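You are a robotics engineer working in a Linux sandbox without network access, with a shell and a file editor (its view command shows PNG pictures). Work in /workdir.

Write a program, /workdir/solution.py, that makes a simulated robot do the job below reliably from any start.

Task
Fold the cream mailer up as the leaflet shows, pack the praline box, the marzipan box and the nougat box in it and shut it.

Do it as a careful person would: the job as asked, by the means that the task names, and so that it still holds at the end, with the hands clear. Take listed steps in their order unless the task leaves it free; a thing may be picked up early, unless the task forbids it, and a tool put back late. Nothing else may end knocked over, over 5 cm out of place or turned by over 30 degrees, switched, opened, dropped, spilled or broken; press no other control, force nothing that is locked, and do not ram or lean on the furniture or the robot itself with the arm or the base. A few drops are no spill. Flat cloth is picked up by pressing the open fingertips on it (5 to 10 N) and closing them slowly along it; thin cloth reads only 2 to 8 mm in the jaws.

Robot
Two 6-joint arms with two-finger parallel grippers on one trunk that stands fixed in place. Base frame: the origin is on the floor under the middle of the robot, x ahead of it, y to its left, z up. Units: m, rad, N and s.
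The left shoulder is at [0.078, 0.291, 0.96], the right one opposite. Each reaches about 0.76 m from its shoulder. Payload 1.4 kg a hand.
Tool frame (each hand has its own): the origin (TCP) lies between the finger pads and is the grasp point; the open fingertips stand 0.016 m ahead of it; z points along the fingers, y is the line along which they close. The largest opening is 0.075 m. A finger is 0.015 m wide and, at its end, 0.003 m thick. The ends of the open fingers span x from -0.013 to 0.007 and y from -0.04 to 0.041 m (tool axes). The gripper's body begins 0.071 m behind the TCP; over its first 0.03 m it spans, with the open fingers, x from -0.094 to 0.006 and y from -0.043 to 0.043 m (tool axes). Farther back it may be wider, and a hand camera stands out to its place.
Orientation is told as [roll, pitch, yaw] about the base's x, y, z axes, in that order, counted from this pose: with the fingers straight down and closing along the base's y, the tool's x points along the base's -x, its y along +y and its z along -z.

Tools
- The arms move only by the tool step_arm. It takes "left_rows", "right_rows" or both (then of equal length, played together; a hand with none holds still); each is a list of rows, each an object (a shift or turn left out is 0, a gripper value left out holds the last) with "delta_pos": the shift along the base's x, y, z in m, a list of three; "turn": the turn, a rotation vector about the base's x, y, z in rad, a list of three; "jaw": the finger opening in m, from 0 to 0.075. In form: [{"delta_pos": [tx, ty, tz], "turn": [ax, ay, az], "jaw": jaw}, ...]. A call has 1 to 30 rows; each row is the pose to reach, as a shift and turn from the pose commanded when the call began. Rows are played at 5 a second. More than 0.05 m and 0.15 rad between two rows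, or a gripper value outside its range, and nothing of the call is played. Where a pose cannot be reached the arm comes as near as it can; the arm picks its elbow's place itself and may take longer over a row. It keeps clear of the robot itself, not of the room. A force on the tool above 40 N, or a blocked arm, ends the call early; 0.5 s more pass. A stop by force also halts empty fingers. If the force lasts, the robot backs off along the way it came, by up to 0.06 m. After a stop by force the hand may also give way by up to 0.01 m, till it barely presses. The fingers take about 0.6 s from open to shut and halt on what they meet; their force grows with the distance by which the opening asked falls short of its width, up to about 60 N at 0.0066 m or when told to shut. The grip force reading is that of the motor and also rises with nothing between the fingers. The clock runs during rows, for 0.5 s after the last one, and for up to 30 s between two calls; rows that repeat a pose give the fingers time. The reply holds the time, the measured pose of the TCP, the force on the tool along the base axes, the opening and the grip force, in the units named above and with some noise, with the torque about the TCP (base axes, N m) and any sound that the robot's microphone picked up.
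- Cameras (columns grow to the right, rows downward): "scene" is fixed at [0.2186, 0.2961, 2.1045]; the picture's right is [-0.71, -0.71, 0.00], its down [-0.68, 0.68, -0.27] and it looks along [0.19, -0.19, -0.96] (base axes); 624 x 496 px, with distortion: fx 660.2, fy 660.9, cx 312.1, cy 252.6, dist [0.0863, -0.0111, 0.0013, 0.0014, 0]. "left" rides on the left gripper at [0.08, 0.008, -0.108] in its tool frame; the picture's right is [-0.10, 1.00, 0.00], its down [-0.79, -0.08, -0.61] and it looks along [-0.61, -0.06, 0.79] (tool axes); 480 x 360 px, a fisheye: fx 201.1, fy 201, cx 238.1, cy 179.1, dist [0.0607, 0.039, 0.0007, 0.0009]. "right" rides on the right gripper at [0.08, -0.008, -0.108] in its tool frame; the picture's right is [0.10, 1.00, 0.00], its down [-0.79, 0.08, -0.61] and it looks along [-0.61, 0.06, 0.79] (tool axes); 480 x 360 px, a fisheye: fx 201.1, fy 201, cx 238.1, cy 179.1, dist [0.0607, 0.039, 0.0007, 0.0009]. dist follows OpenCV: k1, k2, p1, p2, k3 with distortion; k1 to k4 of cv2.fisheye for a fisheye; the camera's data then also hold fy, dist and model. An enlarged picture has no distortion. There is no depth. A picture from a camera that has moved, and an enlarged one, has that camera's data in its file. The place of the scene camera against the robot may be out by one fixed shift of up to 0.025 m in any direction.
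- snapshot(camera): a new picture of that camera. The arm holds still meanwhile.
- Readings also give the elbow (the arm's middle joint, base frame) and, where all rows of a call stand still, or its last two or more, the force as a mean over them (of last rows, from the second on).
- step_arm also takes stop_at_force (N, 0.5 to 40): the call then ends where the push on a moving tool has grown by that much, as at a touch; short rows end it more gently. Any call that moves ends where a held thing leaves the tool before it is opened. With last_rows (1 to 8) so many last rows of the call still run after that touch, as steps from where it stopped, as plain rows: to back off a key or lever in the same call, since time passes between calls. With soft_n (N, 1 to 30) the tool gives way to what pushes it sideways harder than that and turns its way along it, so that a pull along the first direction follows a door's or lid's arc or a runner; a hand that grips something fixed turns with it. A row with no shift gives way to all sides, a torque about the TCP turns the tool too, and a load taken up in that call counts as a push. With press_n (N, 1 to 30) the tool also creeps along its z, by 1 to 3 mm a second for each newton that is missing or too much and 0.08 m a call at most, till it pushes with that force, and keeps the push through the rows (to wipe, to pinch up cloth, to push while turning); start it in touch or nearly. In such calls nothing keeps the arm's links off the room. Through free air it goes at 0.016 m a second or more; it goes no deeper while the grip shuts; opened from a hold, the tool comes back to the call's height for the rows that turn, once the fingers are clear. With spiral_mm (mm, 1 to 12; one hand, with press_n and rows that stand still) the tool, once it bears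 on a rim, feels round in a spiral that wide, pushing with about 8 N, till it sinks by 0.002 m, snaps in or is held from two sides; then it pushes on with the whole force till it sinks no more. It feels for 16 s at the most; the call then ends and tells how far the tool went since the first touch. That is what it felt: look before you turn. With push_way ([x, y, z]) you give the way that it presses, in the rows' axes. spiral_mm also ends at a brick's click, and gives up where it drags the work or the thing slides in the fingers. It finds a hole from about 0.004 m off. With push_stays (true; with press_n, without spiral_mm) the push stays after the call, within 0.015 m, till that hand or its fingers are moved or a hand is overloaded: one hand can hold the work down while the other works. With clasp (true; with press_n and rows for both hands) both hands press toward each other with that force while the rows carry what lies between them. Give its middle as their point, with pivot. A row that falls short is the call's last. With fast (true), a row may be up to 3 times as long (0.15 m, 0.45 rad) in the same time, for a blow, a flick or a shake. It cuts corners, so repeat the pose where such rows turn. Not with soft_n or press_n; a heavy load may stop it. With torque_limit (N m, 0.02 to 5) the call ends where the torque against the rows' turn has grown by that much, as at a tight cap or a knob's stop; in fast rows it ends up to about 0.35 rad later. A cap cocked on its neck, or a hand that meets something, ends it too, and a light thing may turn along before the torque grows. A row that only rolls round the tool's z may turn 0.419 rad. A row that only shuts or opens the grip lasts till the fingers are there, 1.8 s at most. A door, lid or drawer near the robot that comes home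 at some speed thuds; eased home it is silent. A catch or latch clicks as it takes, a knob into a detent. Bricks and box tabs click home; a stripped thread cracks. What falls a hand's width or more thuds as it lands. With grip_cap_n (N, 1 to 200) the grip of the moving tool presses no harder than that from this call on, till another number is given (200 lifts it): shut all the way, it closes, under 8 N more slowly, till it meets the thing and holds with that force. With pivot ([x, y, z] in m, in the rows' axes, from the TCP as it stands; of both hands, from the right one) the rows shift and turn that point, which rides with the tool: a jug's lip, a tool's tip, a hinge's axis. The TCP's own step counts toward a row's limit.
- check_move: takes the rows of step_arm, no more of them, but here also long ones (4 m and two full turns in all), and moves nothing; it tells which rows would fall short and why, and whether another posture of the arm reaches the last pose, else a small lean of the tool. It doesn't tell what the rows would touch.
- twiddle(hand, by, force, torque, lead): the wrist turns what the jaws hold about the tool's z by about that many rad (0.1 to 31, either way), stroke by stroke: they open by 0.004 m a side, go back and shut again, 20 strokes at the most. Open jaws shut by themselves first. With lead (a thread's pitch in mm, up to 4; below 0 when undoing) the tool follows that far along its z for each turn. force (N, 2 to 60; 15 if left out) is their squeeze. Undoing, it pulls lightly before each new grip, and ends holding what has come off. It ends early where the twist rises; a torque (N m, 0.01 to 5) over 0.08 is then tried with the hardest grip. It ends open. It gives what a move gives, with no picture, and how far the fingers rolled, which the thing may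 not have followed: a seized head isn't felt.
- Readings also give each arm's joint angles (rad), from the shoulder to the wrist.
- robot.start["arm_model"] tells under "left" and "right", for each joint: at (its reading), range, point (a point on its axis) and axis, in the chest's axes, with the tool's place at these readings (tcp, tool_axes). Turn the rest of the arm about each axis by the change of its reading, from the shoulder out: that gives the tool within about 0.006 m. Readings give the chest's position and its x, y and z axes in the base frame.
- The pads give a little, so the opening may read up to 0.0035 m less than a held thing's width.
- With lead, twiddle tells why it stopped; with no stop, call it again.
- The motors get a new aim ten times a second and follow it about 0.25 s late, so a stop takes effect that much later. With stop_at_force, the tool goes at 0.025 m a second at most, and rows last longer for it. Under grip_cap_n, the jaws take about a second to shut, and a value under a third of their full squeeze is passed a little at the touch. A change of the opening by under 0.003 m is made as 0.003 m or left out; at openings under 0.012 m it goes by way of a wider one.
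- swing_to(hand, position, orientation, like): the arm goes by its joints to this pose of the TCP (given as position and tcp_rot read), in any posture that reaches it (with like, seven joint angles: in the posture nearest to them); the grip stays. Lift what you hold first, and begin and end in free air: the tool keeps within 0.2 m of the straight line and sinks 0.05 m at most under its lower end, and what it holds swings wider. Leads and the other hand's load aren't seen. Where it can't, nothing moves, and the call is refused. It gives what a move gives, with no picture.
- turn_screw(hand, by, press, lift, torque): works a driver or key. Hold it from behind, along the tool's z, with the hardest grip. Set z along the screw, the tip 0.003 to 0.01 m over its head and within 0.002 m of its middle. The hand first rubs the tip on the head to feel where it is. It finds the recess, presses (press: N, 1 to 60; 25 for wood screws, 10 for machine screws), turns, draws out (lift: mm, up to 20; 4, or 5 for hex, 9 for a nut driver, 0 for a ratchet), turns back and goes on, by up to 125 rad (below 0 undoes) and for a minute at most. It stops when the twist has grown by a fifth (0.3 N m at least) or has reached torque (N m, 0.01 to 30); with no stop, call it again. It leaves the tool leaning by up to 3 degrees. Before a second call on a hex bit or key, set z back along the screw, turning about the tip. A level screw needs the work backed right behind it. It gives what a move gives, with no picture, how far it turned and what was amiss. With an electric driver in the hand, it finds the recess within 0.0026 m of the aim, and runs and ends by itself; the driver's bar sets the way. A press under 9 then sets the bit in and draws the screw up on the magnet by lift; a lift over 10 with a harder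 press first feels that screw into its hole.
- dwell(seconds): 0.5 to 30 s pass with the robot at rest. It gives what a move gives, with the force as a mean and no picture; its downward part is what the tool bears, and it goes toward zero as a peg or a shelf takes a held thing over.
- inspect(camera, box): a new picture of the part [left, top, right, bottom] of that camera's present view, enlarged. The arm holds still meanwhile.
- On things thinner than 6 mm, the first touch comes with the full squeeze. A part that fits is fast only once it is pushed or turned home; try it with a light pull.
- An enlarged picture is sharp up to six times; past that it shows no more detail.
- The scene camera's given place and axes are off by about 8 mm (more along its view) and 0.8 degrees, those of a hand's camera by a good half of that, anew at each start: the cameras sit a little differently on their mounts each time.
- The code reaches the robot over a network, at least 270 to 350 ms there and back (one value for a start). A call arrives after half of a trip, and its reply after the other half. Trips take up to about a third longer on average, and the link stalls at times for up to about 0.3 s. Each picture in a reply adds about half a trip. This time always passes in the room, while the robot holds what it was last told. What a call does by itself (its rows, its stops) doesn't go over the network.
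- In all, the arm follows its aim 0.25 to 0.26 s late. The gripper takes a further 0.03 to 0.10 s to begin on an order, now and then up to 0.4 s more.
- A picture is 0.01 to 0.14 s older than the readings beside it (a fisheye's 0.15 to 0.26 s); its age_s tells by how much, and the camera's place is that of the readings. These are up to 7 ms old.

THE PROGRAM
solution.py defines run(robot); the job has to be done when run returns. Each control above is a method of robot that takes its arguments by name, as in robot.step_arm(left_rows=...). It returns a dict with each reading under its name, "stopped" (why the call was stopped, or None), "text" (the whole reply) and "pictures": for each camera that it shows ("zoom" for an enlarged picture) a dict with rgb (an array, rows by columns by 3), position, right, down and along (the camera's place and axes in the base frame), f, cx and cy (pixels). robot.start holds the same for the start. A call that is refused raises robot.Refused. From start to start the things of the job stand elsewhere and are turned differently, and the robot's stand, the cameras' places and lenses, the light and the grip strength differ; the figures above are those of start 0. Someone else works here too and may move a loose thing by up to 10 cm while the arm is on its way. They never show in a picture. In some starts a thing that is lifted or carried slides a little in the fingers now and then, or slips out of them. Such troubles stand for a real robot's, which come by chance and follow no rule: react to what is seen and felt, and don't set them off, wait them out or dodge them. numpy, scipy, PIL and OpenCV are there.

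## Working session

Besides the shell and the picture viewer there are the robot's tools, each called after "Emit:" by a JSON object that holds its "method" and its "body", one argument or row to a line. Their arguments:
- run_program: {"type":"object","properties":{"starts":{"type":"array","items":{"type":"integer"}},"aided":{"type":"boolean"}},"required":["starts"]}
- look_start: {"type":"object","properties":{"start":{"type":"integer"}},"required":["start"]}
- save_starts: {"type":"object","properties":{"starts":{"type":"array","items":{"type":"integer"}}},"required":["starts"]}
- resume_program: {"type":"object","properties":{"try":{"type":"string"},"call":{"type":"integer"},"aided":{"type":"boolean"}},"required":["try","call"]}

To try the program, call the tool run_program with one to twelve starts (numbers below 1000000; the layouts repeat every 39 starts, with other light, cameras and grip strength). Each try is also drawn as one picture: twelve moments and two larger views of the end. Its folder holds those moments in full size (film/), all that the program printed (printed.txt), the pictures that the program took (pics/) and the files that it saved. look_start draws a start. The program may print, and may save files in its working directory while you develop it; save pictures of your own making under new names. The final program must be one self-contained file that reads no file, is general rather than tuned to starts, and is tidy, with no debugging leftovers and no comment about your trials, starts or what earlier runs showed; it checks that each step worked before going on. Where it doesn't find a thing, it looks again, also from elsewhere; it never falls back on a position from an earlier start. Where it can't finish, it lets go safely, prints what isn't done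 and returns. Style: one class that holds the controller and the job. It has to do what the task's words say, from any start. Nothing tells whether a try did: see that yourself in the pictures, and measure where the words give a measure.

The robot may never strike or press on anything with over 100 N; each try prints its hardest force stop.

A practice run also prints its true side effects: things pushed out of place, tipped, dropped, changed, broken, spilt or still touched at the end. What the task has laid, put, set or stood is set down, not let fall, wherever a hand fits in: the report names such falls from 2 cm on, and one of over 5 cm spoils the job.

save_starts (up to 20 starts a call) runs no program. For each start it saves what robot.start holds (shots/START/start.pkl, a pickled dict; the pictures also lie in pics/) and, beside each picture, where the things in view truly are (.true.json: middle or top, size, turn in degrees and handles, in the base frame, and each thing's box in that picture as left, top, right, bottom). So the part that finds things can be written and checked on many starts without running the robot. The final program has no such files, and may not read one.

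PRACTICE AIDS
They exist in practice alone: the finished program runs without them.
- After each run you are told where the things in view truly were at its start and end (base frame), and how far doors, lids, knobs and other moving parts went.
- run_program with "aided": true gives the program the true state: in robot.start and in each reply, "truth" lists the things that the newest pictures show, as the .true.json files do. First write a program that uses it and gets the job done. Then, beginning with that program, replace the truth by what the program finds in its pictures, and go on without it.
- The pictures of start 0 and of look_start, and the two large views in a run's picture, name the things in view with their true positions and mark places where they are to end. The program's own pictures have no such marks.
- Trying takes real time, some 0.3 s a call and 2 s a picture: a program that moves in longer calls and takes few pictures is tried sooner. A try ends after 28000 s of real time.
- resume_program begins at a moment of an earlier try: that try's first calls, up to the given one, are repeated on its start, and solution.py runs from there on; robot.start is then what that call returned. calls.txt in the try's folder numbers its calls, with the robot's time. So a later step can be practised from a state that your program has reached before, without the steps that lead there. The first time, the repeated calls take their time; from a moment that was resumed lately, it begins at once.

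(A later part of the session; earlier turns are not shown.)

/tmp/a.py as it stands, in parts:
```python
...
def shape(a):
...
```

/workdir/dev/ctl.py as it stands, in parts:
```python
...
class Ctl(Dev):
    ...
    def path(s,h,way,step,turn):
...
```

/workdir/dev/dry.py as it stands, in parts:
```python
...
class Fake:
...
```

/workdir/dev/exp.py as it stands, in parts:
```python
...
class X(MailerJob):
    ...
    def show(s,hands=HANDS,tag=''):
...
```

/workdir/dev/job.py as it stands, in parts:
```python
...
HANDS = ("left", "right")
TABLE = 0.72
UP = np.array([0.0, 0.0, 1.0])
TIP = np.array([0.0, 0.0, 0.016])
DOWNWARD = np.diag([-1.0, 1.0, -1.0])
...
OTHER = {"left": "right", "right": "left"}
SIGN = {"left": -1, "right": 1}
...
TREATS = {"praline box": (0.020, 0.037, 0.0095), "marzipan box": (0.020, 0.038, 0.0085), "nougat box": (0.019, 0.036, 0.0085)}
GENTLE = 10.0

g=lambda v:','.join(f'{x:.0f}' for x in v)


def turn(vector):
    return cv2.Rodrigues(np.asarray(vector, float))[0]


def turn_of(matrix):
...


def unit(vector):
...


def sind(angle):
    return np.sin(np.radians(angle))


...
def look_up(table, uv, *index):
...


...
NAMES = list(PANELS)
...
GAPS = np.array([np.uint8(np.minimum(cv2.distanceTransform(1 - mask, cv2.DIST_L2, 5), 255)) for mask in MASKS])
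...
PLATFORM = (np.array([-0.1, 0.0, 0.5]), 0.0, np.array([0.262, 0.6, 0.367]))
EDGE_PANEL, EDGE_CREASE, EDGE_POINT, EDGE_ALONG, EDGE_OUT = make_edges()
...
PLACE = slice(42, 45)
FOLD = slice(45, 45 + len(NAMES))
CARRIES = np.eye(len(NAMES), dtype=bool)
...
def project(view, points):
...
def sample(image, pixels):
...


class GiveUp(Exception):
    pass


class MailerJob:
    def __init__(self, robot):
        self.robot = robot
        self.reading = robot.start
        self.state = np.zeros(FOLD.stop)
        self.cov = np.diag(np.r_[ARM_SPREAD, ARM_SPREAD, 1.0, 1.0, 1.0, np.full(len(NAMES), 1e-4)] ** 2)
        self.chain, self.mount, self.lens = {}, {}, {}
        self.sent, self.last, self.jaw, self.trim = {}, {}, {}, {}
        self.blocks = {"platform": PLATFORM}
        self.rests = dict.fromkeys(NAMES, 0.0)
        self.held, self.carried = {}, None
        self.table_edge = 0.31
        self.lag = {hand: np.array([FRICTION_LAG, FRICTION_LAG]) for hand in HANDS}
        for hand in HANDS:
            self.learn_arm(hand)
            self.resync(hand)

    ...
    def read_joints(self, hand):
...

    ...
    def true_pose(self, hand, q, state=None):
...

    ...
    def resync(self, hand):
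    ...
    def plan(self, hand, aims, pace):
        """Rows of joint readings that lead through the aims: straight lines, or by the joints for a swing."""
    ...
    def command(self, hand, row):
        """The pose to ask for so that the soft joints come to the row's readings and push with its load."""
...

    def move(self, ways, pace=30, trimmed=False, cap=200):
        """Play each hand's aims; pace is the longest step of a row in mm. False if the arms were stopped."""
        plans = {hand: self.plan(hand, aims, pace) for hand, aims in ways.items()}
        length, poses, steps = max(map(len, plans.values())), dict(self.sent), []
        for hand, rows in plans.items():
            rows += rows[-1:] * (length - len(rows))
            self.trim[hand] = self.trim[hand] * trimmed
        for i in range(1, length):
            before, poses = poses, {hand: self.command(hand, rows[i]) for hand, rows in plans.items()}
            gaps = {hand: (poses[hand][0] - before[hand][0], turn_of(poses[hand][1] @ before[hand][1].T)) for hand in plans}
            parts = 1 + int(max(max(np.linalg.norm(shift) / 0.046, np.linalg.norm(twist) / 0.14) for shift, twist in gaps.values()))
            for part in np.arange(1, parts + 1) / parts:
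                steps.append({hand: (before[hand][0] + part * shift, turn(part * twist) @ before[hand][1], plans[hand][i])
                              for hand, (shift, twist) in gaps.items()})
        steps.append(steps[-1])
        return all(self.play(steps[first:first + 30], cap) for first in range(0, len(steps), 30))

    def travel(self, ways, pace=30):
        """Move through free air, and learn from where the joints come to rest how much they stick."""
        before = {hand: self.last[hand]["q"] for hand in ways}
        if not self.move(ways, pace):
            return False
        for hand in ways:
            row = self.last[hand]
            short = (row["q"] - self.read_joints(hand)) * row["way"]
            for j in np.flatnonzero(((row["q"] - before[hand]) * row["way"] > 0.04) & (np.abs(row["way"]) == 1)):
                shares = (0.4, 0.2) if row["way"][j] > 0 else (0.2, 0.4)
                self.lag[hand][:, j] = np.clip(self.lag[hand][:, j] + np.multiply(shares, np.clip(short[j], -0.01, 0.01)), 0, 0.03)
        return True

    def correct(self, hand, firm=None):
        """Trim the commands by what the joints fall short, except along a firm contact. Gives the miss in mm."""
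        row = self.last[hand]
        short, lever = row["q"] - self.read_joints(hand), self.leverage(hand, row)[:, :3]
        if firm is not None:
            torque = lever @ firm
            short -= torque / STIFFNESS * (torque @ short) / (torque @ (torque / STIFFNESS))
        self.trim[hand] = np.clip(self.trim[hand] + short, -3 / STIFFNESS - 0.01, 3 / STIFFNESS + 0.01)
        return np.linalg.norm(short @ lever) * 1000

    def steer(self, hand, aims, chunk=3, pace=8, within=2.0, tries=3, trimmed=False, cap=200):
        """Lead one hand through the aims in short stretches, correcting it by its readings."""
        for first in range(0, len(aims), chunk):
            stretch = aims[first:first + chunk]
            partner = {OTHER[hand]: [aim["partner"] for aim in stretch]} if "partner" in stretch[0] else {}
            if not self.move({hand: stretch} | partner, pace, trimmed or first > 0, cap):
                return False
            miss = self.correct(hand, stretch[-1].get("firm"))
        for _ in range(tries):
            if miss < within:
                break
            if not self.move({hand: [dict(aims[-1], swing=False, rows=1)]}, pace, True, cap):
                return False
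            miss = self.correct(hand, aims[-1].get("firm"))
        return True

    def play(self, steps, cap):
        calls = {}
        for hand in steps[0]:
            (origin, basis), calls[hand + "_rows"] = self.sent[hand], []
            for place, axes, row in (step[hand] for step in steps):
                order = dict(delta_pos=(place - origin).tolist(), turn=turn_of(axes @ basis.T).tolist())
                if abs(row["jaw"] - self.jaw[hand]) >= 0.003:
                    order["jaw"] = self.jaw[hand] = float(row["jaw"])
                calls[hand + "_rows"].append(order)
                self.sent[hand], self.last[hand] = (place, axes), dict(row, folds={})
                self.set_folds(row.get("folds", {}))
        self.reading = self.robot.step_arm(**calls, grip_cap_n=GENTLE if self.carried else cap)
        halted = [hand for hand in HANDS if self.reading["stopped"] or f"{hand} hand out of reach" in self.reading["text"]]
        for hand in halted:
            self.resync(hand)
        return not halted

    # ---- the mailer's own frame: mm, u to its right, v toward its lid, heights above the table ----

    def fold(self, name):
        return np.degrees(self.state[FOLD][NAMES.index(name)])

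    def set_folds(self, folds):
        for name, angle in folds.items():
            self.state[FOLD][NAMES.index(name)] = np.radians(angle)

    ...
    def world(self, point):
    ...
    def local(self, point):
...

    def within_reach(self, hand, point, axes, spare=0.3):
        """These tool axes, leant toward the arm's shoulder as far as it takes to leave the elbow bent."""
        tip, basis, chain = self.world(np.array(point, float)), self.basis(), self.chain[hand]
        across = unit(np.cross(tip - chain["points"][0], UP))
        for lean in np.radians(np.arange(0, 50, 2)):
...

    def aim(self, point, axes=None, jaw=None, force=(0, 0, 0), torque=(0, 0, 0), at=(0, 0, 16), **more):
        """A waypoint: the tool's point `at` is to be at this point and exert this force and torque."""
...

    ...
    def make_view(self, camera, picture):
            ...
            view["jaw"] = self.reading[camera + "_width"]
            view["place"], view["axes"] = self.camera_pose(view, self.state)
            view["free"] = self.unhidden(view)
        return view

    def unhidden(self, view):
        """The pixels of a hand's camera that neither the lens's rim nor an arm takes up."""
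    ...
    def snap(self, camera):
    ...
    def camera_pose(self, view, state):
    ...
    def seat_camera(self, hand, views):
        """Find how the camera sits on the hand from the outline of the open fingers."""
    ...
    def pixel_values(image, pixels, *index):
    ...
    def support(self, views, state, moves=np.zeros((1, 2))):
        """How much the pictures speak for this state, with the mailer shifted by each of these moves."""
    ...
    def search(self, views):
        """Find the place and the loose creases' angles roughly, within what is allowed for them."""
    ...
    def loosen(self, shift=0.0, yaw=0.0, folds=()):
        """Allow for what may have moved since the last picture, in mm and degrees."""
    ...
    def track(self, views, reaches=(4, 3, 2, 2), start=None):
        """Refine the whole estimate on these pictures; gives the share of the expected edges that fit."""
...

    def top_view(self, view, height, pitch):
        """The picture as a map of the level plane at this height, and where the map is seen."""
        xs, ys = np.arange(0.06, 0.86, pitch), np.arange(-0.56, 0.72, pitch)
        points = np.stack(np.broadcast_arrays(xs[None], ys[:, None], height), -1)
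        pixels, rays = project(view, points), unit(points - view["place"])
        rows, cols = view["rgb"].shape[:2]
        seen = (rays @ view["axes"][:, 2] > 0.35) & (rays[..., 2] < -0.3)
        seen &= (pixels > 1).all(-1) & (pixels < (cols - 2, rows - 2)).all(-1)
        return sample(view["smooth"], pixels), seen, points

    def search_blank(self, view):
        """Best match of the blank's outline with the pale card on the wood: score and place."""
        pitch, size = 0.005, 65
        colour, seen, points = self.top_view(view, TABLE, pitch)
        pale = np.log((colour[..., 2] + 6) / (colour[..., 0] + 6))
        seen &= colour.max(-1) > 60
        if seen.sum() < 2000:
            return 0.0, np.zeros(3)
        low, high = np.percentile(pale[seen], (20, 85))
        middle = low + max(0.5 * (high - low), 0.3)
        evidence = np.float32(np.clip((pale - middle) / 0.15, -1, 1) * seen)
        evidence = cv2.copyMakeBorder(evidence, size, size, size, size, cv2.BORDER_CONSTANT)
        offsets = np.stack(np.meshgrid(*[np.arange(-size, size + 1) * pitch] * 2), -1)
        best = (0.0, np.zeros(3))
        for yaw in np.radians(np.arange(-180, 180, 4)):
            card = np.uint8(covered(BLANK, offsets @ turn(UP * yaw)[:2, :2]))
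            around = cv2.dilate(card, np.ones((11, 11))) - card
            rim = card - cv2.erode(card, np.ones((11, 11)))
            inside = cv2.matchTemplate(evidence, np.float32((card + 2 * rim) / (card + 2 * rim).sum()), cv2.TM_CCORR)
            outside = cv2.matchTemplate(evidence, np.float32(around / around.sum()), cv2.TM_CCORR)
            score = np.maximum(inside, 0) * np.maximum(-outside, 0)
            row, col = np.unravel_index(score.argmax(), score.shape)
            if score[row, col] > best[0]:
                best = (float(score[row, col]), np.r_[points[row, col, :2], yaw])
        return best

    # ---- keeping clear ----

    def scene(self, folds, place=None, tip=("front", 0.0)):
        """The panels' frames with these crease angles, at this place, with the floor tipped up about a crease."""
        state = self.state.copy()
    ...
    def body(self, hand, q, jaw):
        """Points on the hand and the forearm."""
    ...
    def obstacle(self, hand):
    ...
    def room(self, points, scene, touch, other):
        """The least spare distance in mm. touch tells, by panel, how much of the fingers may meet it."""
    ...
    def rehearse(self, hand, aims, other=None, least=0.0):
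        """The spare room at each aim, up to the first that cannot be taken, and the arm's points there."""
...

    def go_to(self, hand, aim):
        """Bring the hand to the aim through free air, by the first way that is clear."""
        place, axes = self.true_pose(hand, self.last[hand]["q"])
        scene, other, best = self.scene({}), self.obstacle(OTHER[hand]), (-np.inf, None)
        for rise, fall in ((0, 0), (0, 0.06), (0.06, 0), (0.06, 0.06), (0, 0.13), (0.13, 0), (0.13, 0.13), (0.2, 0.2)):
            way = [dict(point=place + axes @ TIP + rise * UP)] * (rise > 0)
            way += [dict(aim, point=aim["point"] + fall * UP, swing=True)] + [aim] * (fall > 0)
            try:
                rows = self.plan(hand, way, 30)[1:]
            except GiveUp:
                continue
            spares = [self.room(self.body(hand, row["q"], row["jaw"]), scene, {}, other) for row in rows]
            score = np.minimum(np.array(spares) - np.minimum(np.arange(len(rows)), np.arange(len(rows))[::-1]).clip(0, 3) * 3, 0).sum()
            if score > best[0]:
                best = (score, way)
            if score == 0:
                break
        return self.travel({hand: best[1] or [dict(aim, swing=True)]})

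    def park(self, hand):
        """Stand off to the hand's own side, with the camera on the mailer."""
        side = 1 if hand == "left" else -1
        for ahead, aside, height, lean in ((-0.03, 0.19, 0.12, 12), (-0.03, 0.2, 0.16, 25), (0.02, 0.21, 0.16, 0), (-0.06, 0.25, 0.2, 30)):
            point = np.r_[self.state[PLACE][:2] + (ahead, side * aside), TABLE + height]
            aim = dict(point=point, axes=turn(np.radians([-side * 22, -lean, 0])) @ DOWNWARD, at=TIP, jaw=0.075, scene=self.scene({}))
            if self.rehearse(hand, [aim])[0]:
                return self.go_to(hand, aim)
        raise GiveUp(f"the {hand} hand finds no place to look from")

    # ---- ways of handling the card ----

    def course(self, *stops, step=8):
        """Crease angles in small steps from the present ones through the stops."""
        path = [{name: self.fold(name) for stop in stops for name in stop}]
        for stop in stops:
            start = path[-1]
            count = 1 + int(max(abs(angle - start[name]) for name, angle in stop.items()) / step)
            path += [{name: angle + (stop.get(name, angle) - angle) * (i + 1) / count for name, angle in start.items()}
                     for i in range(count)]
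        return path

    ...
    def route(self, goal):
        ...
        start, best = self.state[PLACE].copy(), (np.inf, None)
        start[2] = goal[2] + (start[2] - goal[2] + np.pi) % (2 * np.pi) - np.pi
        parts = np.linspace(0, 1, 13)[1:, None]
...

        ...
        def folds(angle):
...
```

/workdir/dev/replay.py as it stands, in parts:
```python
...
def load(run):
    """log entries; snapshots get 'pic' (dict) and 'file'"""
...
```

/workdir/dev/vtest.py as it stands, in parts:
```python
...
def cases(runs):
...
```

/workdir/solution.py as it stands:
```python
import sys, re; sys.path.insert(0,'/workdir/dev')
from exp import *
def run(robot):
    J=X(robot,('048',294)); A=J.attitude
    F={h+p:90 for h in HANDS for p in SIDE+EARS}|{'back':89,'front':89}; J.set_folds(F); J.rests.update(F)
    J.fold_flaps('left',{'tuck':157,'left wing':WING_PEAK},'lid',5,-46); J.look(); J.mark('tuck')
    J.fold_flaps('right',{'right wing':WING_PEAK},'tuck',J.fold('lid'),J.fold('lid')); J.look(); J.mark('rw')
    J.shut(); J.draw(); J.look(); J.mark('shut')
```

```bash
cd /workdir; cp dev/job.py dev/job_ctx10a.py; python3 - <<'E'
import re
s=open('dev/job.py').read()
a=s.index('    def top_view(self, view, height, pitch):'); b=s.index('    def search_blank(self, view):')
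s=s[:a]+'''    def top_view(self, view, height, pitch):
        """The picture as a map of the level plane at this height, where the map is seen, and its points."""
        xs, ys = np.arange(0.06, 0.86, pitch), np.arange(-0.56, 0.72, pitch)
        points = np.stack(np.broadcast_arrays(xs[None], ys[:, None], height), -1)
        pixels, rays = project(view, points), unit(points - view["place"])
        rows, cols = view["rgb"].shape[:2]
        seen = (rays @ view["axes"][:, 2] > 0.35) & (rays[..., 2] < -0.3) & (self.pixel_values(view["free"], pixels) > 0)
        seen &= (pixels > 1).all(-1) & (pixels < (cols - 2, rows - 2)).all(-1)
        return sample(view["smooth"], pixels), seen, points

    def tints(self, view):
        """By pixel, against the table's wood and on a log scale: how light it is in red, and its green and blue against its red."""
        def split(colour):
            shade = np.log(colour + 12)
            return shade - shade[..., :1] * (0, 1, 1)

        colour, seen, points = self.top_view(view, TABLE, 0.008)
        wood = split(colour[seen & (points[..., 0] > self.table_edge) & (points[..., 1] > -0.4)])
        if len(wood) > 200:
            warm = np.percentile(wood[:, 2], 15)
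            self.wood[view["hand"]] = np.median(wood[wood[:, 2] < warm + 0.3], 0)
        return np.float32(split(view["smooth"]) - self.wood[view["hand"]])

    def off_blank(self, points):
        """Which of these points on the table lie well clear of the flat blank."""
        return look_up(GAPS.min(0), self.local(points) / 1000) > 30

    def find_table_edge(self, views):
        """Where the table begins: ahead of that line the wood's grain runs across, and no joints of the floor show."""
        rough, count = 0, 0
        for view in views:
            colour, seen, points = self.top_view(view, TABLE, 0.004)
            shade = np.log(colour[..., 0] + 12)
            seen = cv2.erode(np.uint8(seen & self.off_blank(points) & (np.abs(points[..., 1] - 0.3) < 0.26)), np.ones((7, 3)))[2:]
            rough, count = rough + ((np.abs(shade[2:] - shade[:-2]) > 0.08) * seen).sum(0), count + seen.sum(0)
        share, xs = rough / (count + 10.0), points[0, :, 0]
        steps = [np.minimum(share[k - 6:k], 0.3).mean() - share[k:k + 8].mean() if 0.12 < x < 0.4 else 0 for k, x in enumerate(xs)]
        return max(xs[np.argmax(steps)] * (max(steps) > 0.08), PLATFORM[0][0] + PLATFORM[2][0])

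    def find_leaflet(self, view):
        """A block round the leaflet, whose foot is the near side of the largest pale patch beyond the blank, or None."""
        _, seen, points = self.top_view(view, TABLE, 0.004)
        tints = sample(self.tints(view), project(view, points))
        pale = seen & (tints[..., 2] > 0.4) & (tints[..., 0] > -0.3) & self.off_blank(points)
        pale &= (points[..., 0] > self.state[PLACE][0]) & (points[..., 1] > -0.35)
        count, labels, stats, _ = cv2.connectedComponentsWithStats(cv2.morphologyEx(np.uint8(pale), cv2.MORPH_OPEN, np.ones((3, 3))))
        if count < 2 or stats[1:, cv2.CC_STAT_AREA].max() < 300:
            return None
        patch, feet = points[np.isin(labels, 1 + np.flatnonzero(stats[1:, cv2.CC_STAT_AREA] >= 300))], []
        for yaw in np.radians(np.arange(-40, 41)):
            turned = patch @ turn(UP * yaw)
            feet.append((yaw, turned[turned[:, 0] < np.percentile(turned[:, 0], 0.5) + 0.012]))
        yaw, foot = max(feet, key=lambda foot: len(foot[1]))
        low, high = foot.min(0), foot.max(0)
        return turn(UP * yaw) @ (low[0] + 0.1, (low[1] + high[1]) / 2, TABLE), yaw, np.array([0.1, (high[1] - low[1]) / 2 + 0.02, 0.3])

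    def treat_evidence(self, view, name):
        """By pixel, how much its colour is that of this treat's box."""
        def above(value, limit, width):
            return np.clip((value - limit) / width + 0.5, 0, 1)

        light, green, blue = np.moveaxis(self.tints(view), -1, 0)
        weight = np.float32(view["free"]) * (blue < 0.3) + 1e-3
        light = light - cv2.blur(light * weight, (91, 91)) / cv2.blur(weight, (91, 91))
        if name == "nougat box":
            return above(green, 0.2, 0.2) * above(green - 0.7 * blue, -0.04, 0.16)
        if name == "marzipan box":
            return above(-green, 0.08, 0.12) * above(-blue, 0.25, 0.3) * above(light, -0.15, 0.2)
        return above(-light, 0.28, 0.3) * above(-blue, -0.3, 0.2) * above(-green, -0.02, 0.1)

    def search_treat(self, view, name, height):
        """Best match of a treat box's top at this height with the patches of its colour: score, place and turn."""
        pitch, half = 0.004, TREATS[name]
        _, seen, points = self.top_view(view, height, pitch)
        evidence = np.float32(sample(self.treat_evidence(view, name), project(view, points)))
        evidence = np.where(seen, evidence, np.float32(0.3))
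        offsets, best = np.stack(np.meshgrid(*[np.arange(-16, 17) * pitch] * 2), -1), (0.0, points[0, 0], 0.0)
        for yaw in np.radians(np.arange(0, 180, 10)):
            spots = offsets @ turn(UP * yaw)[:2, :2]
            beyond = np.abs(spots) - half[:2]
            shapes = [(beyond < 0).all(-1)] + [(beyond[..., k] > 0.009) & (beyond[..., k] < 0.022) & (beyond[..., 1 - k] < 0) & (s * spots[..., k] > 0)
                                               for k in (0, 1) for s in (1, -1)]
            inside, *sides = (cv2.filter2D(evidence, -1, np.float32(shape / shape.sum())) for shape in shapes)
            score = (inside - np.max(sides, 0)) * (points[..., 0] > self.table_edge) * (points[..., 1] > -0.5)
            row, col = np.unravel_index(score.argmax(), score.shape)
            if score[row, col] > best[0]:
                best = (float(score[row, col]), points[row, col], yaw)
        return best

    def fit_treat(self, views, name, centre, yaw):
        """Refine a treat box's place and turn by its outline; gives them, and how clear the outline is."""
        corners = np.array(list(product((-1, 1), repeat=3))) * TREATS[name]
        maps = [cv2.morphologyEx(np.float32(self.treat_evidence(view, name)), cv2.MORPH_CLOSE, np.ones((3, 3))) for view in views]
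        for step, band in ((0.004, 4), (0.002, 2.5), (0.001, 1.5), (0.0005, 1.5)):
            moves, total, count = np.array(list(product(range(-3, 4), repeat=3))) * (step, step, 20 * step), 0, 0
            for view, evidence in zip(views, maps):
                solid = corners @ turn(UP * yaw).T
                hull = solid[cv2.convexHull(np.float32(project(view, centre + solid)), returnPoints=False)[:, 0]]
                points = np.concatenate([np.linspace(a, b, 2 + int(np.linalg.norm(b - a) / 0.004))[1:-1] for a, b in zip(hull, np.roll(hull, -1, 0))])
                seen = project(view, centre + points)
                along = np.concatenate([np.diff(seen, axis=0), seen[:1] - seen[-1:]])
                normal = unit(along[:, ::-1] * (1, -1))
                normal *= np.sign(((seen - seen.mean(0)) * normal).sum(1))[:, None]
                shown = self.pixel_values(view["free"], seen) > 0
                spun = (points[:, 0] + 1j * points[:, 1]) * np.exp(1j * moves[:, 2:]) + moves[:, :2] @ [[1], [1j]]
                pixels = project(view, centre + np.stack(np.broadcast_arrays(spun.real, spun.imag, points[:, 2]), -1))
                inside, outside = (sum(sample(evidence, pixels + s * part * band * normal) for part in (0.5, 1.2)) / 2 for s in (-1, 1))
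                total, count = total + (inside - outside) @ shown, count + max(shown.sum(), 0.4 * len(shown))
            best = np.argmax(total)
            centre, yaw = centre + np.r_[moves[best, :2], 0], yaw + moves[best, 2]
        return total[best] / count, centre, yaw

'''+s[b:]
s=s.replace("        self.table_edge = 0.31\n","        self.table_edge = 0.31\n        self.wood = {}\n")
open('dev/job.py','w').write(s)
E
cat > /tmp/s5.py <<'E'
import sys; sys.path.insert(0,'/workdir/dev')
from replay import *
from dry import Fake
LL=pickle.load(open('dev/layouts.pkl','rb')); ims=[]
for s in range(39):
    st=pickle.load(open(f'shots/{s}/start.pkl','rb')); J=MailerJob(Fake(st)); V=[J.make_view(c,st['pictures'][c]) for c in HANDS]; o=f'{s}'
    sc,J.state[PLACE]=J.search_blank(V[0]); J.table_edge=J.find_table_edge(V[:1]); o+=f' b{sc:.2f} edge {J.table_edge*1000:.0f}'
    lf=J.find_leaflet(V[0]); o+=' leaf '+(f'{g(lf[0][:2]*1000)},{np.degrees(lf[1]):.0f},{lf[2][1]*2000:.0f}' if lf else '-')
    for v in V:
      o+=' |'
      for n in TREATS:
        t=LL[s][n]; sc,c,yaw=J.search_treat(v,n,TABLE+.022); f,c,yaw=J.fit_treat([v],n,np.r_[c[:2],TABLE+.01+TREATS[n][2]],yaw); d=np.linalg.norm(c[:2]-t['centre'][:2])*1000; dy=(np.degrees(yaw)-t['yaw']+90)%180-90
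        o+=f' {sc*100:.0f}/{f*100:.0f}'+(f'({dy:.0f})' if d<45 else '(X)')
    print(o)
E
python3 /tmp/s5.py
```

```text
0 b0.23 edge 300 leaf - | 66/43(X) 57/72(6) 8/49(X) | 48/54(1) 79/80(3) 66/37(-51)
1 b0.30 edge 216 leaf 793,58,6,250 | 57/57(X) 89/80(X) 76/71(-2) | 30/70(1) 98/82(2) 85/81(2)
2 b0.48 edge 256 leaf - | 64/51(-0) 94/69(-1) 73/83(-4) | 59/49(-2) 93/56(4) 74/82(-0)
3 b0.44 edge 296 leaf 716,115,-18,252 | 59/62(0) 93/71(-2) 11/20(-77) | 47/38(-2) 97/68(-4) 13/25(-87)
4 b0.37 edge 192 leaf 767,57,11,211 | 59/38(14) 86/81(-0) 48/64(1) | 52/35(87) 86/74(2) 91/82(2)
5 b0.39 edge 162 leaf - | 81/38(-2) 78/61(-9) 82/81(-2) | 51/34(6) 97/76(4) 87/71(4)
6 b0.11 edge 288 leaf 689,18,40,119 | 31/17(X) 27/20(X) 13/8(X) | 22/13(X) 21/62(X) 83/68(X)
7 b0.45 edge 320 leaf - | 24/64(-6) 86/72(-5) 87/78(-5) | 37/53(-2) 59/76(0) 82/67(-2)
8 b0.40 edge 276 leaf - | 23/17(X) 66/74(2) 59/57(X) | 51/45(-4) 99/79(-5) 95/83(-4)
9 b0.49 edge 162 leaf 696,-0,-5,265 | 67/59(3) 94/58(-0) 88/83(1) | 53/57(4) 99/78(-1) 93/60(1)
10 b0.45 edge 240 leaf - | 53/41(2) 95/50(-8) 75/70(-2) | 39/13(X) 26/17(X) 21/15(X)
11 b0.34 edge 308 leaf - | 61/63(-3) 88/60(-3) 75/79(-3) | 44/53(-6) 55/83(-7) 17/60(85)
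12 b0.37 edge 284 leaf - | 24/29(X) 30/27(X) 61/79(X) | 28/20(X) 30/20(X) 19/26(X)
13 b0.52 edge 162 leaf 745,43,-3,264 | 47/49(X) 83/73(X) 75/67(-0) | 65/49(3) 98/70(1) 88/78(1)
14 b0.60 edge 240 leaf 779,183,-6,274 | 44/30(28) 91/85(1) 83/83(1) | 52/53(3) 97/73(2) 93/81(1)
15 b0.50 edge 208 leaf 783,218,5,309 | 40/42(29) 83/85(2) 74/77(X) | 63/68(6) 83/73(7) 87/75(5)
16 b0.17 edge 288 leaf - | 66/50(X) 97/39(X) 68/49(X) | 44/42(-4) 7/8(X) 7/0(X)
17 b0.41 edge 162 leaf 515,196,-4,1031 | 58/44(1) 13/26(1) 21/64(90) | 28/37(13) 34/29(-3) 45/41(-2)
18 b0.49 edge 292 leaf - | 63/55(4) 94/45(-4) 88/76(-1) | 57/58(3) 31/69(-3) 93/81(2)
19 b0.19 edge 284 leaf - | 88/53(X) 81/53(X) 41/57(-12) | 9/5(X) 7/0(X) 69/78(1)
20 b0.50 edge 232 leaf 786,197,3,281 | 74/44(1) 87/54(-0) 90/78(-0) | 37/38(X) 97/67(2) 87/84(-2)
21 b0.34 edge 208 leaf 784,33,4,293 | 55/30(66) 70/33(85) 53/47(81) | 30/70(3) 98/67(-1) 92/80(1)
22 b0.41 edge 162 leaf 673,227,-6,282 | 60/58(1) 60/34(5) 92/66(1) | 47/62(X) 70/37(-1) 16/26(-89)
23 b0.47 edge 280 leaf - | 55/48(7) 98/69(8) 80/78(7) | 55/59(3) 90/83(3) 48/51(-14)
24 b0.49 edge 296 leaf 838,165,-3,285 | 43/31(20) 69/81(-0) 63/77(-2) | 37/17(X) 74/52(-11) 91/78(-2)
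25 b0.59 edge 228 leaf 777,115,3,309 | 46/54(7) 87/60(4) 67/80(5) | 59/56(-3) 59/83(-2) 30/32(X)
26 b0.25 edge 162 leaf 722,146,-1,248 | 63/55(X) 88/57(4) 76/72(1) | 12/11(X) 74/79(-1) 87/76(-2)
27 b0.43 edge 162 leaf 771,120,-6,254 | 45/39(0) 97/59(1) 82/72(-2) | 43/39(-3) 96/59(-3) 77/79(-2)
28 b0.48 edge 162 leaf 748,164,5,258 | 58/45(X) 99/58(2) 75/75(-1) | 37/47(X) 100/83(-0) 84/76(-0)
29 b0.55 edge 228 leaf 771,168,-1,172 | 51/15(X) 34/29(X) 60/74(5) | 60/64(3) 77/79(3) 48/60(-8)
30 b0.50 edge 308 leaf - | 58/59(1) 98/75(1) 73/80(2) | 46/42(-3) 46/64(X) 6/0(X)
31 b0.39 edge 292 leaf - | 82/45(11) 97/54(-4) 81/81(-1) | 31/24(X) 26/27(X) 72/78(X)
32 b0.43 edge 240 leaf - | 26/16(X) 18/39(13) 18/54(13) | 39/42(1) 98/64(2) 70/79(2)
33 b0.43 edge 162 leaf - | 53/40(1) 70/76(-0) 68/71(1) | 48/46(-1) 100/86(-1) 27/84(-0)
34 b0.20 edge 324 leaf - | 60/64(X) 87/55(X) 73/69(X) | 25/19(X) 96/88(-1) 89/75(-2)
35 b0.34 edge 208 leaf - | 45/52(-3) 67/69(X) 64/76(X) | 48/46(-2) 100/82(0) 28/82(-2)
36 b0.33 edge 200 leaf - | 26/50(1) 40/26(X) 8/0(X) | 43/43(1) 81/64(1) 91/77(2)
37 b0.38 edge 248 leaf - | 47/44(-1) 89/44(-2) 78/60(X) | 34/27(-1) 99/85(-2) 83/81(-2)
38 b0.57 edge 260 leaf - | 40/43(6) 97/55(-1) 83/76(-4) | 79/33(X) 76/85(-0) 83/81(1)
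```

```bash
cd /workdir
cat > /tmp/s6.py <<'E'
import sys; sys.path.insert(0,'/workdir/dev')
from replay import *
for run in ('040','044','048','051'):
    d,L=load(run); o=[]; last=None
    for e in L:
        if e['name']=='step_arm':
            r=e['reply']; A=e['all']
            k=' '.join(f"{h[0]}{'*' if h in A.get('held',{}) else ''}{r[h+'_width']*1000:.1f}/{r[h+'_grip_force']:.0f}" for h in HANDS if A['jaw'][h]<0.001)
            if e['call']%4==0 and k: o.append(k)
    print(run,' | '.join(o))
print(L[5]['reply']['text'])
E
python3 /tmp/s6.py
```

```text
040 l0.0/39 | l0.0/39 | l0.0/35 | l0.0/35 | l0.0/35 r2.1/51 | l0.0/35
044 l*2.7/51 r0.0/32 | l*2.7/51 r0.0/32 | l*2.7/51 r0.0/32 | l*2.7/51 r0.0/32 | l*2.7/51 r0.0/32 | l*2.7/52 r0.0/39 | l*2.7/51 | l*2.7/50
048 r*2.5/51 | l0.0/36 r*2.5/51 | l0.0/36 r*2.5/51 | l0.0/36 r*2.5/51 | l0.0/36 r*2.5/51 | l0.0/36 r*2.5/51 | l0.0/38 r*2.5/50 | r*2.5/51 | r*2.5/51 | r*2.5/51
051 r2.2/51 | l0.0/39 r*2.2/52 | l0.0/39 r*2.2/51 | l0.0/40 r*2.2/51 | l0.0/39 r*2.2/51 | r*2.2/51 | l2.1/51 | l*2.1/51 r0.0/38 | l*2.1/51 r0.0/37 | l*2.1/51 r0.0/37 | l*2.1/51 | r0.0/36 | r0.0/36 | r0.0/35 | r0.0/35 | r0.0/36 | r0.0/35
clock: 808.8
left_position: [0.3366, 0.3292, 0.8518]
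left_tcp_rot: [-0.421, -0.194, 0.081]
left_ft_force: [1.6, 1.0, -1.2]
left_wrist_torque: [0.01, 0.02, 0.01]
left_width: 0.0748
left_grip_force: 0.0
left_joint angles: [-0.332, 0.237, 0.0, 2.133, 0.695, 1.115, -0.274]
left_elbow: [0.1379, 0.327, 1.217]
right_position: [0.454, 0.0551, 0.8349]
right_tcp_rot: [1.257, -1.035, 0.396]
right_ft_force: [-2.0, -0.6, -0.2]
right_wrist_torque: [-0.02, -0.01, -0.03]
right_width: 0.0022
right_grip_force: 51.1
right_joint angles: [0.433, 0.956, 0.0, 1.644, -0.546, 0.347, 0.056]
right_elbow: [0.2739, -0.201, 1.1122]
right joints allow a turn about the tool's z of: [1.92, -2.094]
chest position: [-0.0, -0.0, 0.9599]
chest axes: [[1.0, 0.0, 0.0], [0.0, 1.0, 0.0], [0.0, 0.0, 1.0]]
```

```bash
cd /workdir; python3 - <<'E'
s=open('dev/job.py').read()
def cut(a,b,new):
    global s
    i=s.index(a); j=s.index(b,i+1) if b else len(s); s=s[:i]+new+s[j:]
def rep(a,b,n=1):
    global s
    assert s.count(a)>=1,a
    if n==1: assert s.count(a)==1,(a,s.count(a))
    s=s.replace(a,b)
rep('class GiveUp(Exception):\n    pass','class Setback(Exception):\n    """A step cannot go on as planned."""')
rep('GiveUp','Setback',0)
rep("        self.wood = {}\n","        self.wood = {}\n        self.latched, self.packed, self.clicks = set(), set(), 0\n")
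# stops raise
cut('    def move(self, ways','    def correct(self','''    def move(self, ways, pace=30, trimmed=False, cap=200):
        """Play each hand's aims; pace is the longest step of a row in mm, cap the hardest grip in N."""
        plans = {hand: self.plan(hand, aims, pace) for hand, aims in ways.items()}
        length, poses, steps = max(map(len, plans.values())), dict(self.sent), []
        for hand, rows in plans.items():
            rows += rows[-1:] * (length - len(rows))
            self.trim[hand] = self.trim[hand] * trimmed
        for i in range(1, length):
            before, poses = poses, {hand: self.command(hand, rows[i]) for hand, rows in plans.items()}
            gaps = {hand: (poses[hand][0] - before[hand][0], turn_of(poses[hand][1] @ before[hand][1].T)) for hand in plans}
            parts = 1 + int(max(max(np.linalg.norm(shift) / 0.046, np.linalg.norm(twist) / 0.14) for shift, twist in gaps.values()))
            for part in np.arange(1, parts + 1) / parts:
                steps.append({hand: (before[hand][0] + part * shift, turn(part * twist) @ before[hand][1], plans[hand][i])
                              for hand, (shift, twist) in gaps.items()})
        steps.append(steps[-1])
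        for first in range(0, len(steps), 30):
            self.play(steps[first:first + 30], cap)

    def travel(self, ways):
        """Move through free air, and learn from where the joints come to rest how much they stick."""
        before = {hand: self.last[hand]["q"] for hand in ways}
        self.move(ways)
        for hand in ways:
            row = self.last[hand]
            short = (row["q"] - self.read_joints(hand)) * row["way"]
            for j in np.flatnonzero(((row["q"] - before[hand]) * row["way"] > 0.04) & (np.abs(row["way"]) == 1)):
                shares = (0.4, 0.2) if row["way"][j] > 0 else (0.2, 0.4)
                self.lag[hand][:, j] = np.clip(self.lag[hand][:, j] + np.multiply(shares, np.clip(short[j], -0.01, 0.01)), 0, 0.03)

''')
cut('    def steer(self','    def play(self','''    def steer(self, hand, aims, chunk=3, pace=8, within=2.0, tries=3, trimmed=False, cap=200):
        """Lead one hand through the aims in short stretches, correcting it by its readings."""
        for first in range(0, len(aims), chunk):
            stretch = aims[first:first + chunk]
            partner = {OTHER[hand]: [aim["partner"] for aim in stretch]} if "partner" in stretch[0] else {}
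            self.move({hand: stretch} | partner, pace, trimmed or first > 0, cap)
            miss = self.correct(hand, stretch[-1].get("firm"))
        for _ in range(tries):
            if miss < within:
                break
            self.move({hand: [dict(aims[-1], swing=False, rows=1)]}, pace, True, cap)
            miss = self.correct(hand, aims[-1].get("firm"))

''')
cut('        halted = [hand','    # ---- the mailer','''        self.clicks += self.reading["text"].count("click")
        halted = [hand for hand in HANDS if self.reading["stopped"] or f"{hand} hand out of reach" in self.reading["text"]]
        for hand in halted:
            self.resync(hand)
        if halted:
            raise Setback(self.reading["stopped"] or f"the {halted[0]} hand fell short")

''')
cut('    def within_reach(','    def aim(self','')
rep('''            view["place"], view["axes"] = self.camera_pose(view, self.state)
            view["free"] = self.unhidden(view)
        return view
''','''            self.pose_view(view)
        return view

    def pose_view(self, view):
        view["place"], view["axes"] = self.camera_pose(view, self.state)
        view["free"] = self.unhidden(view)
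''')
cut('    def go_to(self','    # ---- ways of handling','''    def go_to(self, hand, aim):
        """Bring the hand to the aim through free air, by the first way that is clear."""
        place, axes = self.true_pose(hand, self.last[hand]["q"])
        scene, other, best = self.scene({}), self.obstacle(OTHER[hand]), (-np.inf, None)
        for rise, fall in ((0, 0), (0, 0.06), (0.06, 0), (0.06, 0.06), (0, 0.13), (0.13, 0), (0.13, 0.13), (0.2, 0.2)):
            way = [dict(point=place + axes @ TIP + rise * UP)] * (rise > 0)
            way += [dict(aim, point=aim["point"] + fall * UP, swing=True)] + [aim] * (fall > 0)
            try:
                rows = self.plan(hand, way, 30)[1:]
            except Setback:
                continue
            spares = [self.room(self.body(hand, row["q"], row["jaw"]), scene, {}, other) for row in rows]
            score = np.minimum(np.array(spares) - np.minimum(np.arange(len(rows)), np.arange(len(rows))[::-1]).clip(0, 3) * 3, 0).sum()
            if score > best[0]:
                best = (score, way)
            if score == 0:
                break
        if best[0] < -25: print('  tight way', hand, round(best[0], 0))
        self.travel({hand: best[1] or [dict(aim, swing=True)]})

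    def vantage(self, hand, target, far, ahead, aside, spin=0):
        """An aim that points the open hand at the target from so far off, leant back and outward by these angles, or None."""
        across, scene = unit(np.cross(target - self.chain[hand]["points"][0], UP)), self.scene({})
        wanted = turn(np.radians([SIGN[hand] * aside, -ahead, 0])) @ turn(UP * np.radians(SIGN[hand] * spin)) @ DOWNWARD
        for lean in np.radians((0, 8, -8, 16, -16, 24, -24, 32, 40)):
            axes = turn(across * lean) @ wanted
            aim = dict(point=target - far * axes[:, 2], axes=axes, at=TIP, jaw=0.075, scene=scene)
            if aim["point"][2] > TABLE + 0.08 and min(self.rehearse(hand, [aim], self.obstacle(OTHER[hand]))[0] + [99]) % 99 > 8:
                return aim
        return None

    def park(self, hand, first=0):
        """Stand off to the hand's own side, with the camera on the mailer."""
        rots, shifts = self.scene({})
        middle = ((rots[EDGE_PANEL] @ EDGE_POINT[..., None])[..., 0] + shifts[EDGE_PANEL]).mean(0)
        for way in (PARKS * 2)[first:]:
            aim = self.vantage(hand, middle, *way)
            if aim:
                return self.go_to(hand, aim)
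        raise Setback(f"the {hand} hand finds no place to look from")

    # ---- keeping track of things ----

    def survey(self):
        """Find the blank, learn each arm's errors from pictures of it, and find what stands round it."""
        self.travel({hand: [self.lookout(0.31, -0.25 * SIGN[hand], 0)] for hand in HANDS})
        for hand, *spot in LOOKOUTS:
            self.travel({hand: [self.lookout(*spot)]})
            score, self.state[PLACE] = self.search_blank(self.snap(hand))
            print('blank', round(score, 2), self.state[PLACE] * [1000, 1000, 57.3])
            if score > 0.3:
                break
        else:
            raise Setback("the mailer is nowhere to be seen")
        for hand in HANDS:
            self.calibrate(hand)
        self.take_bearings(self.snap("left"))
        views = []
        for spot in ((0.31, 0.3, -4), (0.4, 0.17, 35)):
            self.travel({"left": [self.lookout(*spot)]})
            views.append(self.snap("left"))
        self.table_edge = self.find_table_edge(views)
        leaflet = self.find_leaflet(views[-1])
        if leaflet:
            self.blocks["leaflet"] = leaflet
        self.park("left")
        for name in TREATS:
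            if name not in self.blocks:
                self.find_treat(name)
        frame = turn(UP * self.blocks["marzipan box"][1])
        spots = np.array([self.blocks[name][0] for name in TREATS]) @ frame
        self.blocks["board"] = (frame @ np.r_[(spots.min(0) + spots.max(0))[:2] / 2, TABLE + BOARD / 2], self.blocks["marzipan box"][1],
                                np.r_[np.ptp(spots, axis=0)[:2] / 2 + (0.043, 0.07), BOARD / 2])
        self.look()

    @staticmethod
    def lookout(x, y, lean):
        return dict(point=np.array([x, y, TABLE + 0.25]), axes=turn(np.radians([0, -lean, 0])) @ DOWNWARD, jaw=0.075, swing=True)

    def calibrate(self, hand):
        """Picture the flat blank from several postures of the arm, until it has lain still meanwhile."""
        for _ in range(3):
            self.park(hand)
            views, home = [self.snap(hand)], self.true_pose(hand, self.last[hand]["q"])
            for way in SURVEY_WAYS:
                aim = self.vantage(hand, self.world(np.array([0, 50, 0])) - (0.02, 0.04 * SIGN[hand], 0), *way)
                if aim:
                    self.go_to(hand, aim)
                    views.append(self.snap(hand))
            self.go_to(hand, dict(point=home[0] + home[1] @ TIP, axes=home[1]))
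            views.append(self.snap(hand))
            before, after = (self.search_blank(view)[1] for view in (views[0], views[-1]))
            self.state[PLACE] = after
            if self.apart(before, after) < 0.02:
                break
        print(hand, len(views), 'seat', round(self.seat_camera(hand, views), 2), end=' ')
        self.loosen(50, 20)
        for view in views:
            self.take_bearings(view)

    def take_bearings(self, view):
        """Refine the estimate on a picture of the flat blank, however far off the arm's errors still put it."""
        self.pose_view(view)
        (score, place), before, start = self.search_blank(view), (self.state.copy(), self.cov.copy()), self.state.copy()
        if score > 0.15 and self.apart(place, start[PLACE]) < 0.1:
            start[PLACE] = np.r_[place[:2], start[PLACE][2] + wrapped(place[2] - start[PLACE][2])]
        fit = self.track([view], (16, 10, 6, 4, 2.5, 2), start)
        print(f'{score:.2f}/{fit:.2f}', end=' ')
        if fit < 0.45:
            self.state, self.cov = before

    @staticmethod
    def apart(first, second):
        """How far two places of the mailer put its parts from each other."""
        return np.linalg.norm(np.r_[first[:2] - second[:2], 0.12 * wrapped(first[2] - second[2])])

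    def expect(self, folds):
        """Note that these creases should now rest at these angles, though the step may have failed."""
        self.loosen(folds={name: max(6, abs(angle - self.rests[name]) / 2.5) for name, angle in folds.items()})
        self.set_folds(folds)
        self.rests.update(folds)

    def locate(self, views, cases=({},)):
        """Find the mailer's place and creases in these pictures, in the likeliest of these cases. Gives the fit."""
        expected, found = (self.state.copy(), self.cov.copy()), []
        spread = dict(zip(NAMES, np.degrees(np.sqrt(np.diag(self.cov)[FOLD]))))
        for shift, yaw, share in ((6, 3, 1.0), (36, 10, 0.8)):
            for case in cases:
                self.state, self.cov = expected[0].copy(), expected[1].copy()
                self.set_folds(case)
                loose = [name for name in NAMES if name not in self.latched and (abs(self.fold(name)) > 6 or name in case)]
                self.loosen(shift, yaw, {name: np.sqrt(max(0, (9 if name in case else 5) ** 2 - spread[name] ** 2)) for name in loose})
                fit = self.track(views, start=self.search(views))
                found.append((share * self.support(views, self.state)[0], fit, self.state, self.cov))
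            _, fit, self.state, self.cov = max(found, key=lambda result: result[0])
            if fit > 0.55:
                break
        if fit < 0.3:
            self.state, self.cov = expected
            return fit
        carrying = {name for name, _ in self.held.values() for name in np.array(NAMES)[CARRIES[:, NAMES.index(name)]]}
        self.rests.update({name: self.fold(name) for name in NAMES if name not in carrying})
        rots, shifts = self.scene({})
        for hand, (name, _) in self.held.items():
            (place, axes), k = self.true_pose(hand, self.last[hand]["q"]), NAMES.index(name)
            self.held[hand] = name, ((place + axes @ TIP - shifts[k]) @ rots[k], rots[k].T @ axes)
        return fit

    def glance(self, hand):
        """Check on the mailer from where the hand is."""
        expected = self.state[PLACE].copy()
        if self.locate([self.snap(hand)]) < 0.2 or self.apart(expected, self.state[PLACE]) > 0.025:
            raise Setback("the mailer is not where it was")

    def look(self, cases=({},)):
        """Stand off with the free hands and see how the mailer is, from elsewhere if need be."""
        free = [hand for hand in HANDS if hand not in self.held]
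        for first in range(len(PARKS)):
            for hand in free:
                self.park(hand, first)
            if self.locate([self.snap(hand) for hand in free], cases) > 0.3:
                return
            self.loosen(20, 8, {name: 10 for name in NAMES if name not in self.latched and abs(self.fold(name)) > 6})
        raise Setback("the mailer cannot be made out")

    def spot_treat(self, view, name):
        """Note where this picture shows a treat's box, if it does."""
        score, centre, yaw = self.search_treat(view, name, TABLE + 0.022)
        old = self.blocks.get(name)
        moved = old is not None and np.linalg.norm((centre - old[0])[:2]) > 0.02
        height = TABLE + TREATS[name][2] + BOARD * (not moved) if moved or old is None else old[0][2]
        clear, centre, yaw = self.fit_treat([view], name, np.r_[centre[:2], height], yaw)
        print(f'{name[:3]} {score:.2f}/{clear:.2f}', end=' ')
        if score > 0.3 and clear > 0.35:
            self.blocks[name] = (centre, yaw, np.array(TREATS[name]))
            return True
        return False

    def find_treat(self, name):
        """Look for a treat's box where it was seen last, then all over the table; the other loose ones are noted too."""
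        spots = [self.blocks[name][0][:2]] if name in self.blocks else []
        for x, y in spots + SEARCH_SPOTS:
            aim = self.vantage("right", np.array([x, y, TABLE]), 0.23, 12, 0)
            if aim:
                self.go_to("right", aim)
                view = self.snap("right")
                seen = [other for other in TREATS if other not in self.packed and self.spot_treat(view, other)]
                if name in seen:
                    return
        raise Setback(f"the {name} is nowhere to be seen")

''')
rep("GENTLE = 10.0\n",'''GENTLE = 10.0
BOARD = 0.01
# Ways to look at something: distance, lean back, lean outward, turn about the fingers.
PARKS = [(0.26, 12, 38), (0.28, 0, 32), (0.28, 26, 44)]
SURVEY_WAYS = [(0.17, 8, 8, 0), (0.13, 15, 20, 70), (0.13, 25, -10, -35), (0.14, 15, 45, 0)]
LOOKOUTS = [("left", 0.36, 0.2, 12), ("left", 0.38, 0.08, 22), ("left", 0.38, 0.36, 22), ("right", 0.36, -0.18, 15)]
SEARCH_SPOTS = [(0.47, -0.22), (0.36, -0.24), (0.58, -0.2), (0.45, -0.05), (0.47, -0.36), (0.42, 0.12)]
''')
rep("def sind(angle):","def wrapped(angle):\n    return (angle + np.pi) % (2 * np.pi) - np.pi\n\n\ndef sind(angle):")
rep("goal[2] + (start[2] - goal[2] + np.pi) % (2 * np.pi) - np.pi","goal[2] + wrapped(start[2] - goal[2])")
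rep('''            if aim["point"][2] > TABLE + 0.08 and min(self.rehearse(hand, [aim], self.obstacle(OTHER[hand]))[0] + [99]) % 99 > 8:''',
    '''            if aim["point"][2] > TABLE + 0.08 and sum(self.rehearse(hand, [aim], self.obstacle(OTHER[hand]))[0]) > 8:''')
open('dev/job.py','w').write(s)
E
grep -n "def \|# ----" dev/job.py | sed -n '70,200p' | awk -F'def ' '{printf "%s ", ($2==""?$0:$2)}' | sed 's/(self[^ ]*\( [^:]*\)\?://g' | cut -c1-2500
```

```text
top_view tints split(colour): off_blank find_table_edge find_leaflet treat_evidence above(value, limit, width): search_treat fit_treat search_blank 872:    # ---- keeping clear ---- scene body obstacle room slack rehearse go_to vantage park 977:    # ---- keeping track of things ---- survey calibrate take_bearings apart(first, second): expect locate glance look spot_treat find_treat 1127:    # ---- ways of handling the card ---- course at_rest effort pinches(name): on_panel(name, grasp, scene, jaw=0.0, back=0.0, **more): find_hold press let_go plan_grip plan_pinch plan_bend clear_of(name): pinch lead relax tow release bend 1305:    # ---- sliding the flat blank ---- leeway suppose places_near route slide leant by_flap lift_by_edge push_over folds(angle): at(angle, gap, pushing): sweep bodies flap_axes raise_flap plan_pair crease_front push_front thread touching plan_swing push_spot(hand, name): swing_aims at(angle, gap=0.0, share=0.0, back=0.0): swing_flap roll_aims axes(lean): plan_roll holding roll_side find_top press_top plan_side joints_at fold_side plan_flaps fold_flaps shut_aims at(lid, tuck, lean, jaw=None, push=2.0, gap=0.0, up=0.0, **more): plan_shut 1831:    # ---- packing ---- pick_aims place_aims plan_pick plan_place pack_treat 
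```

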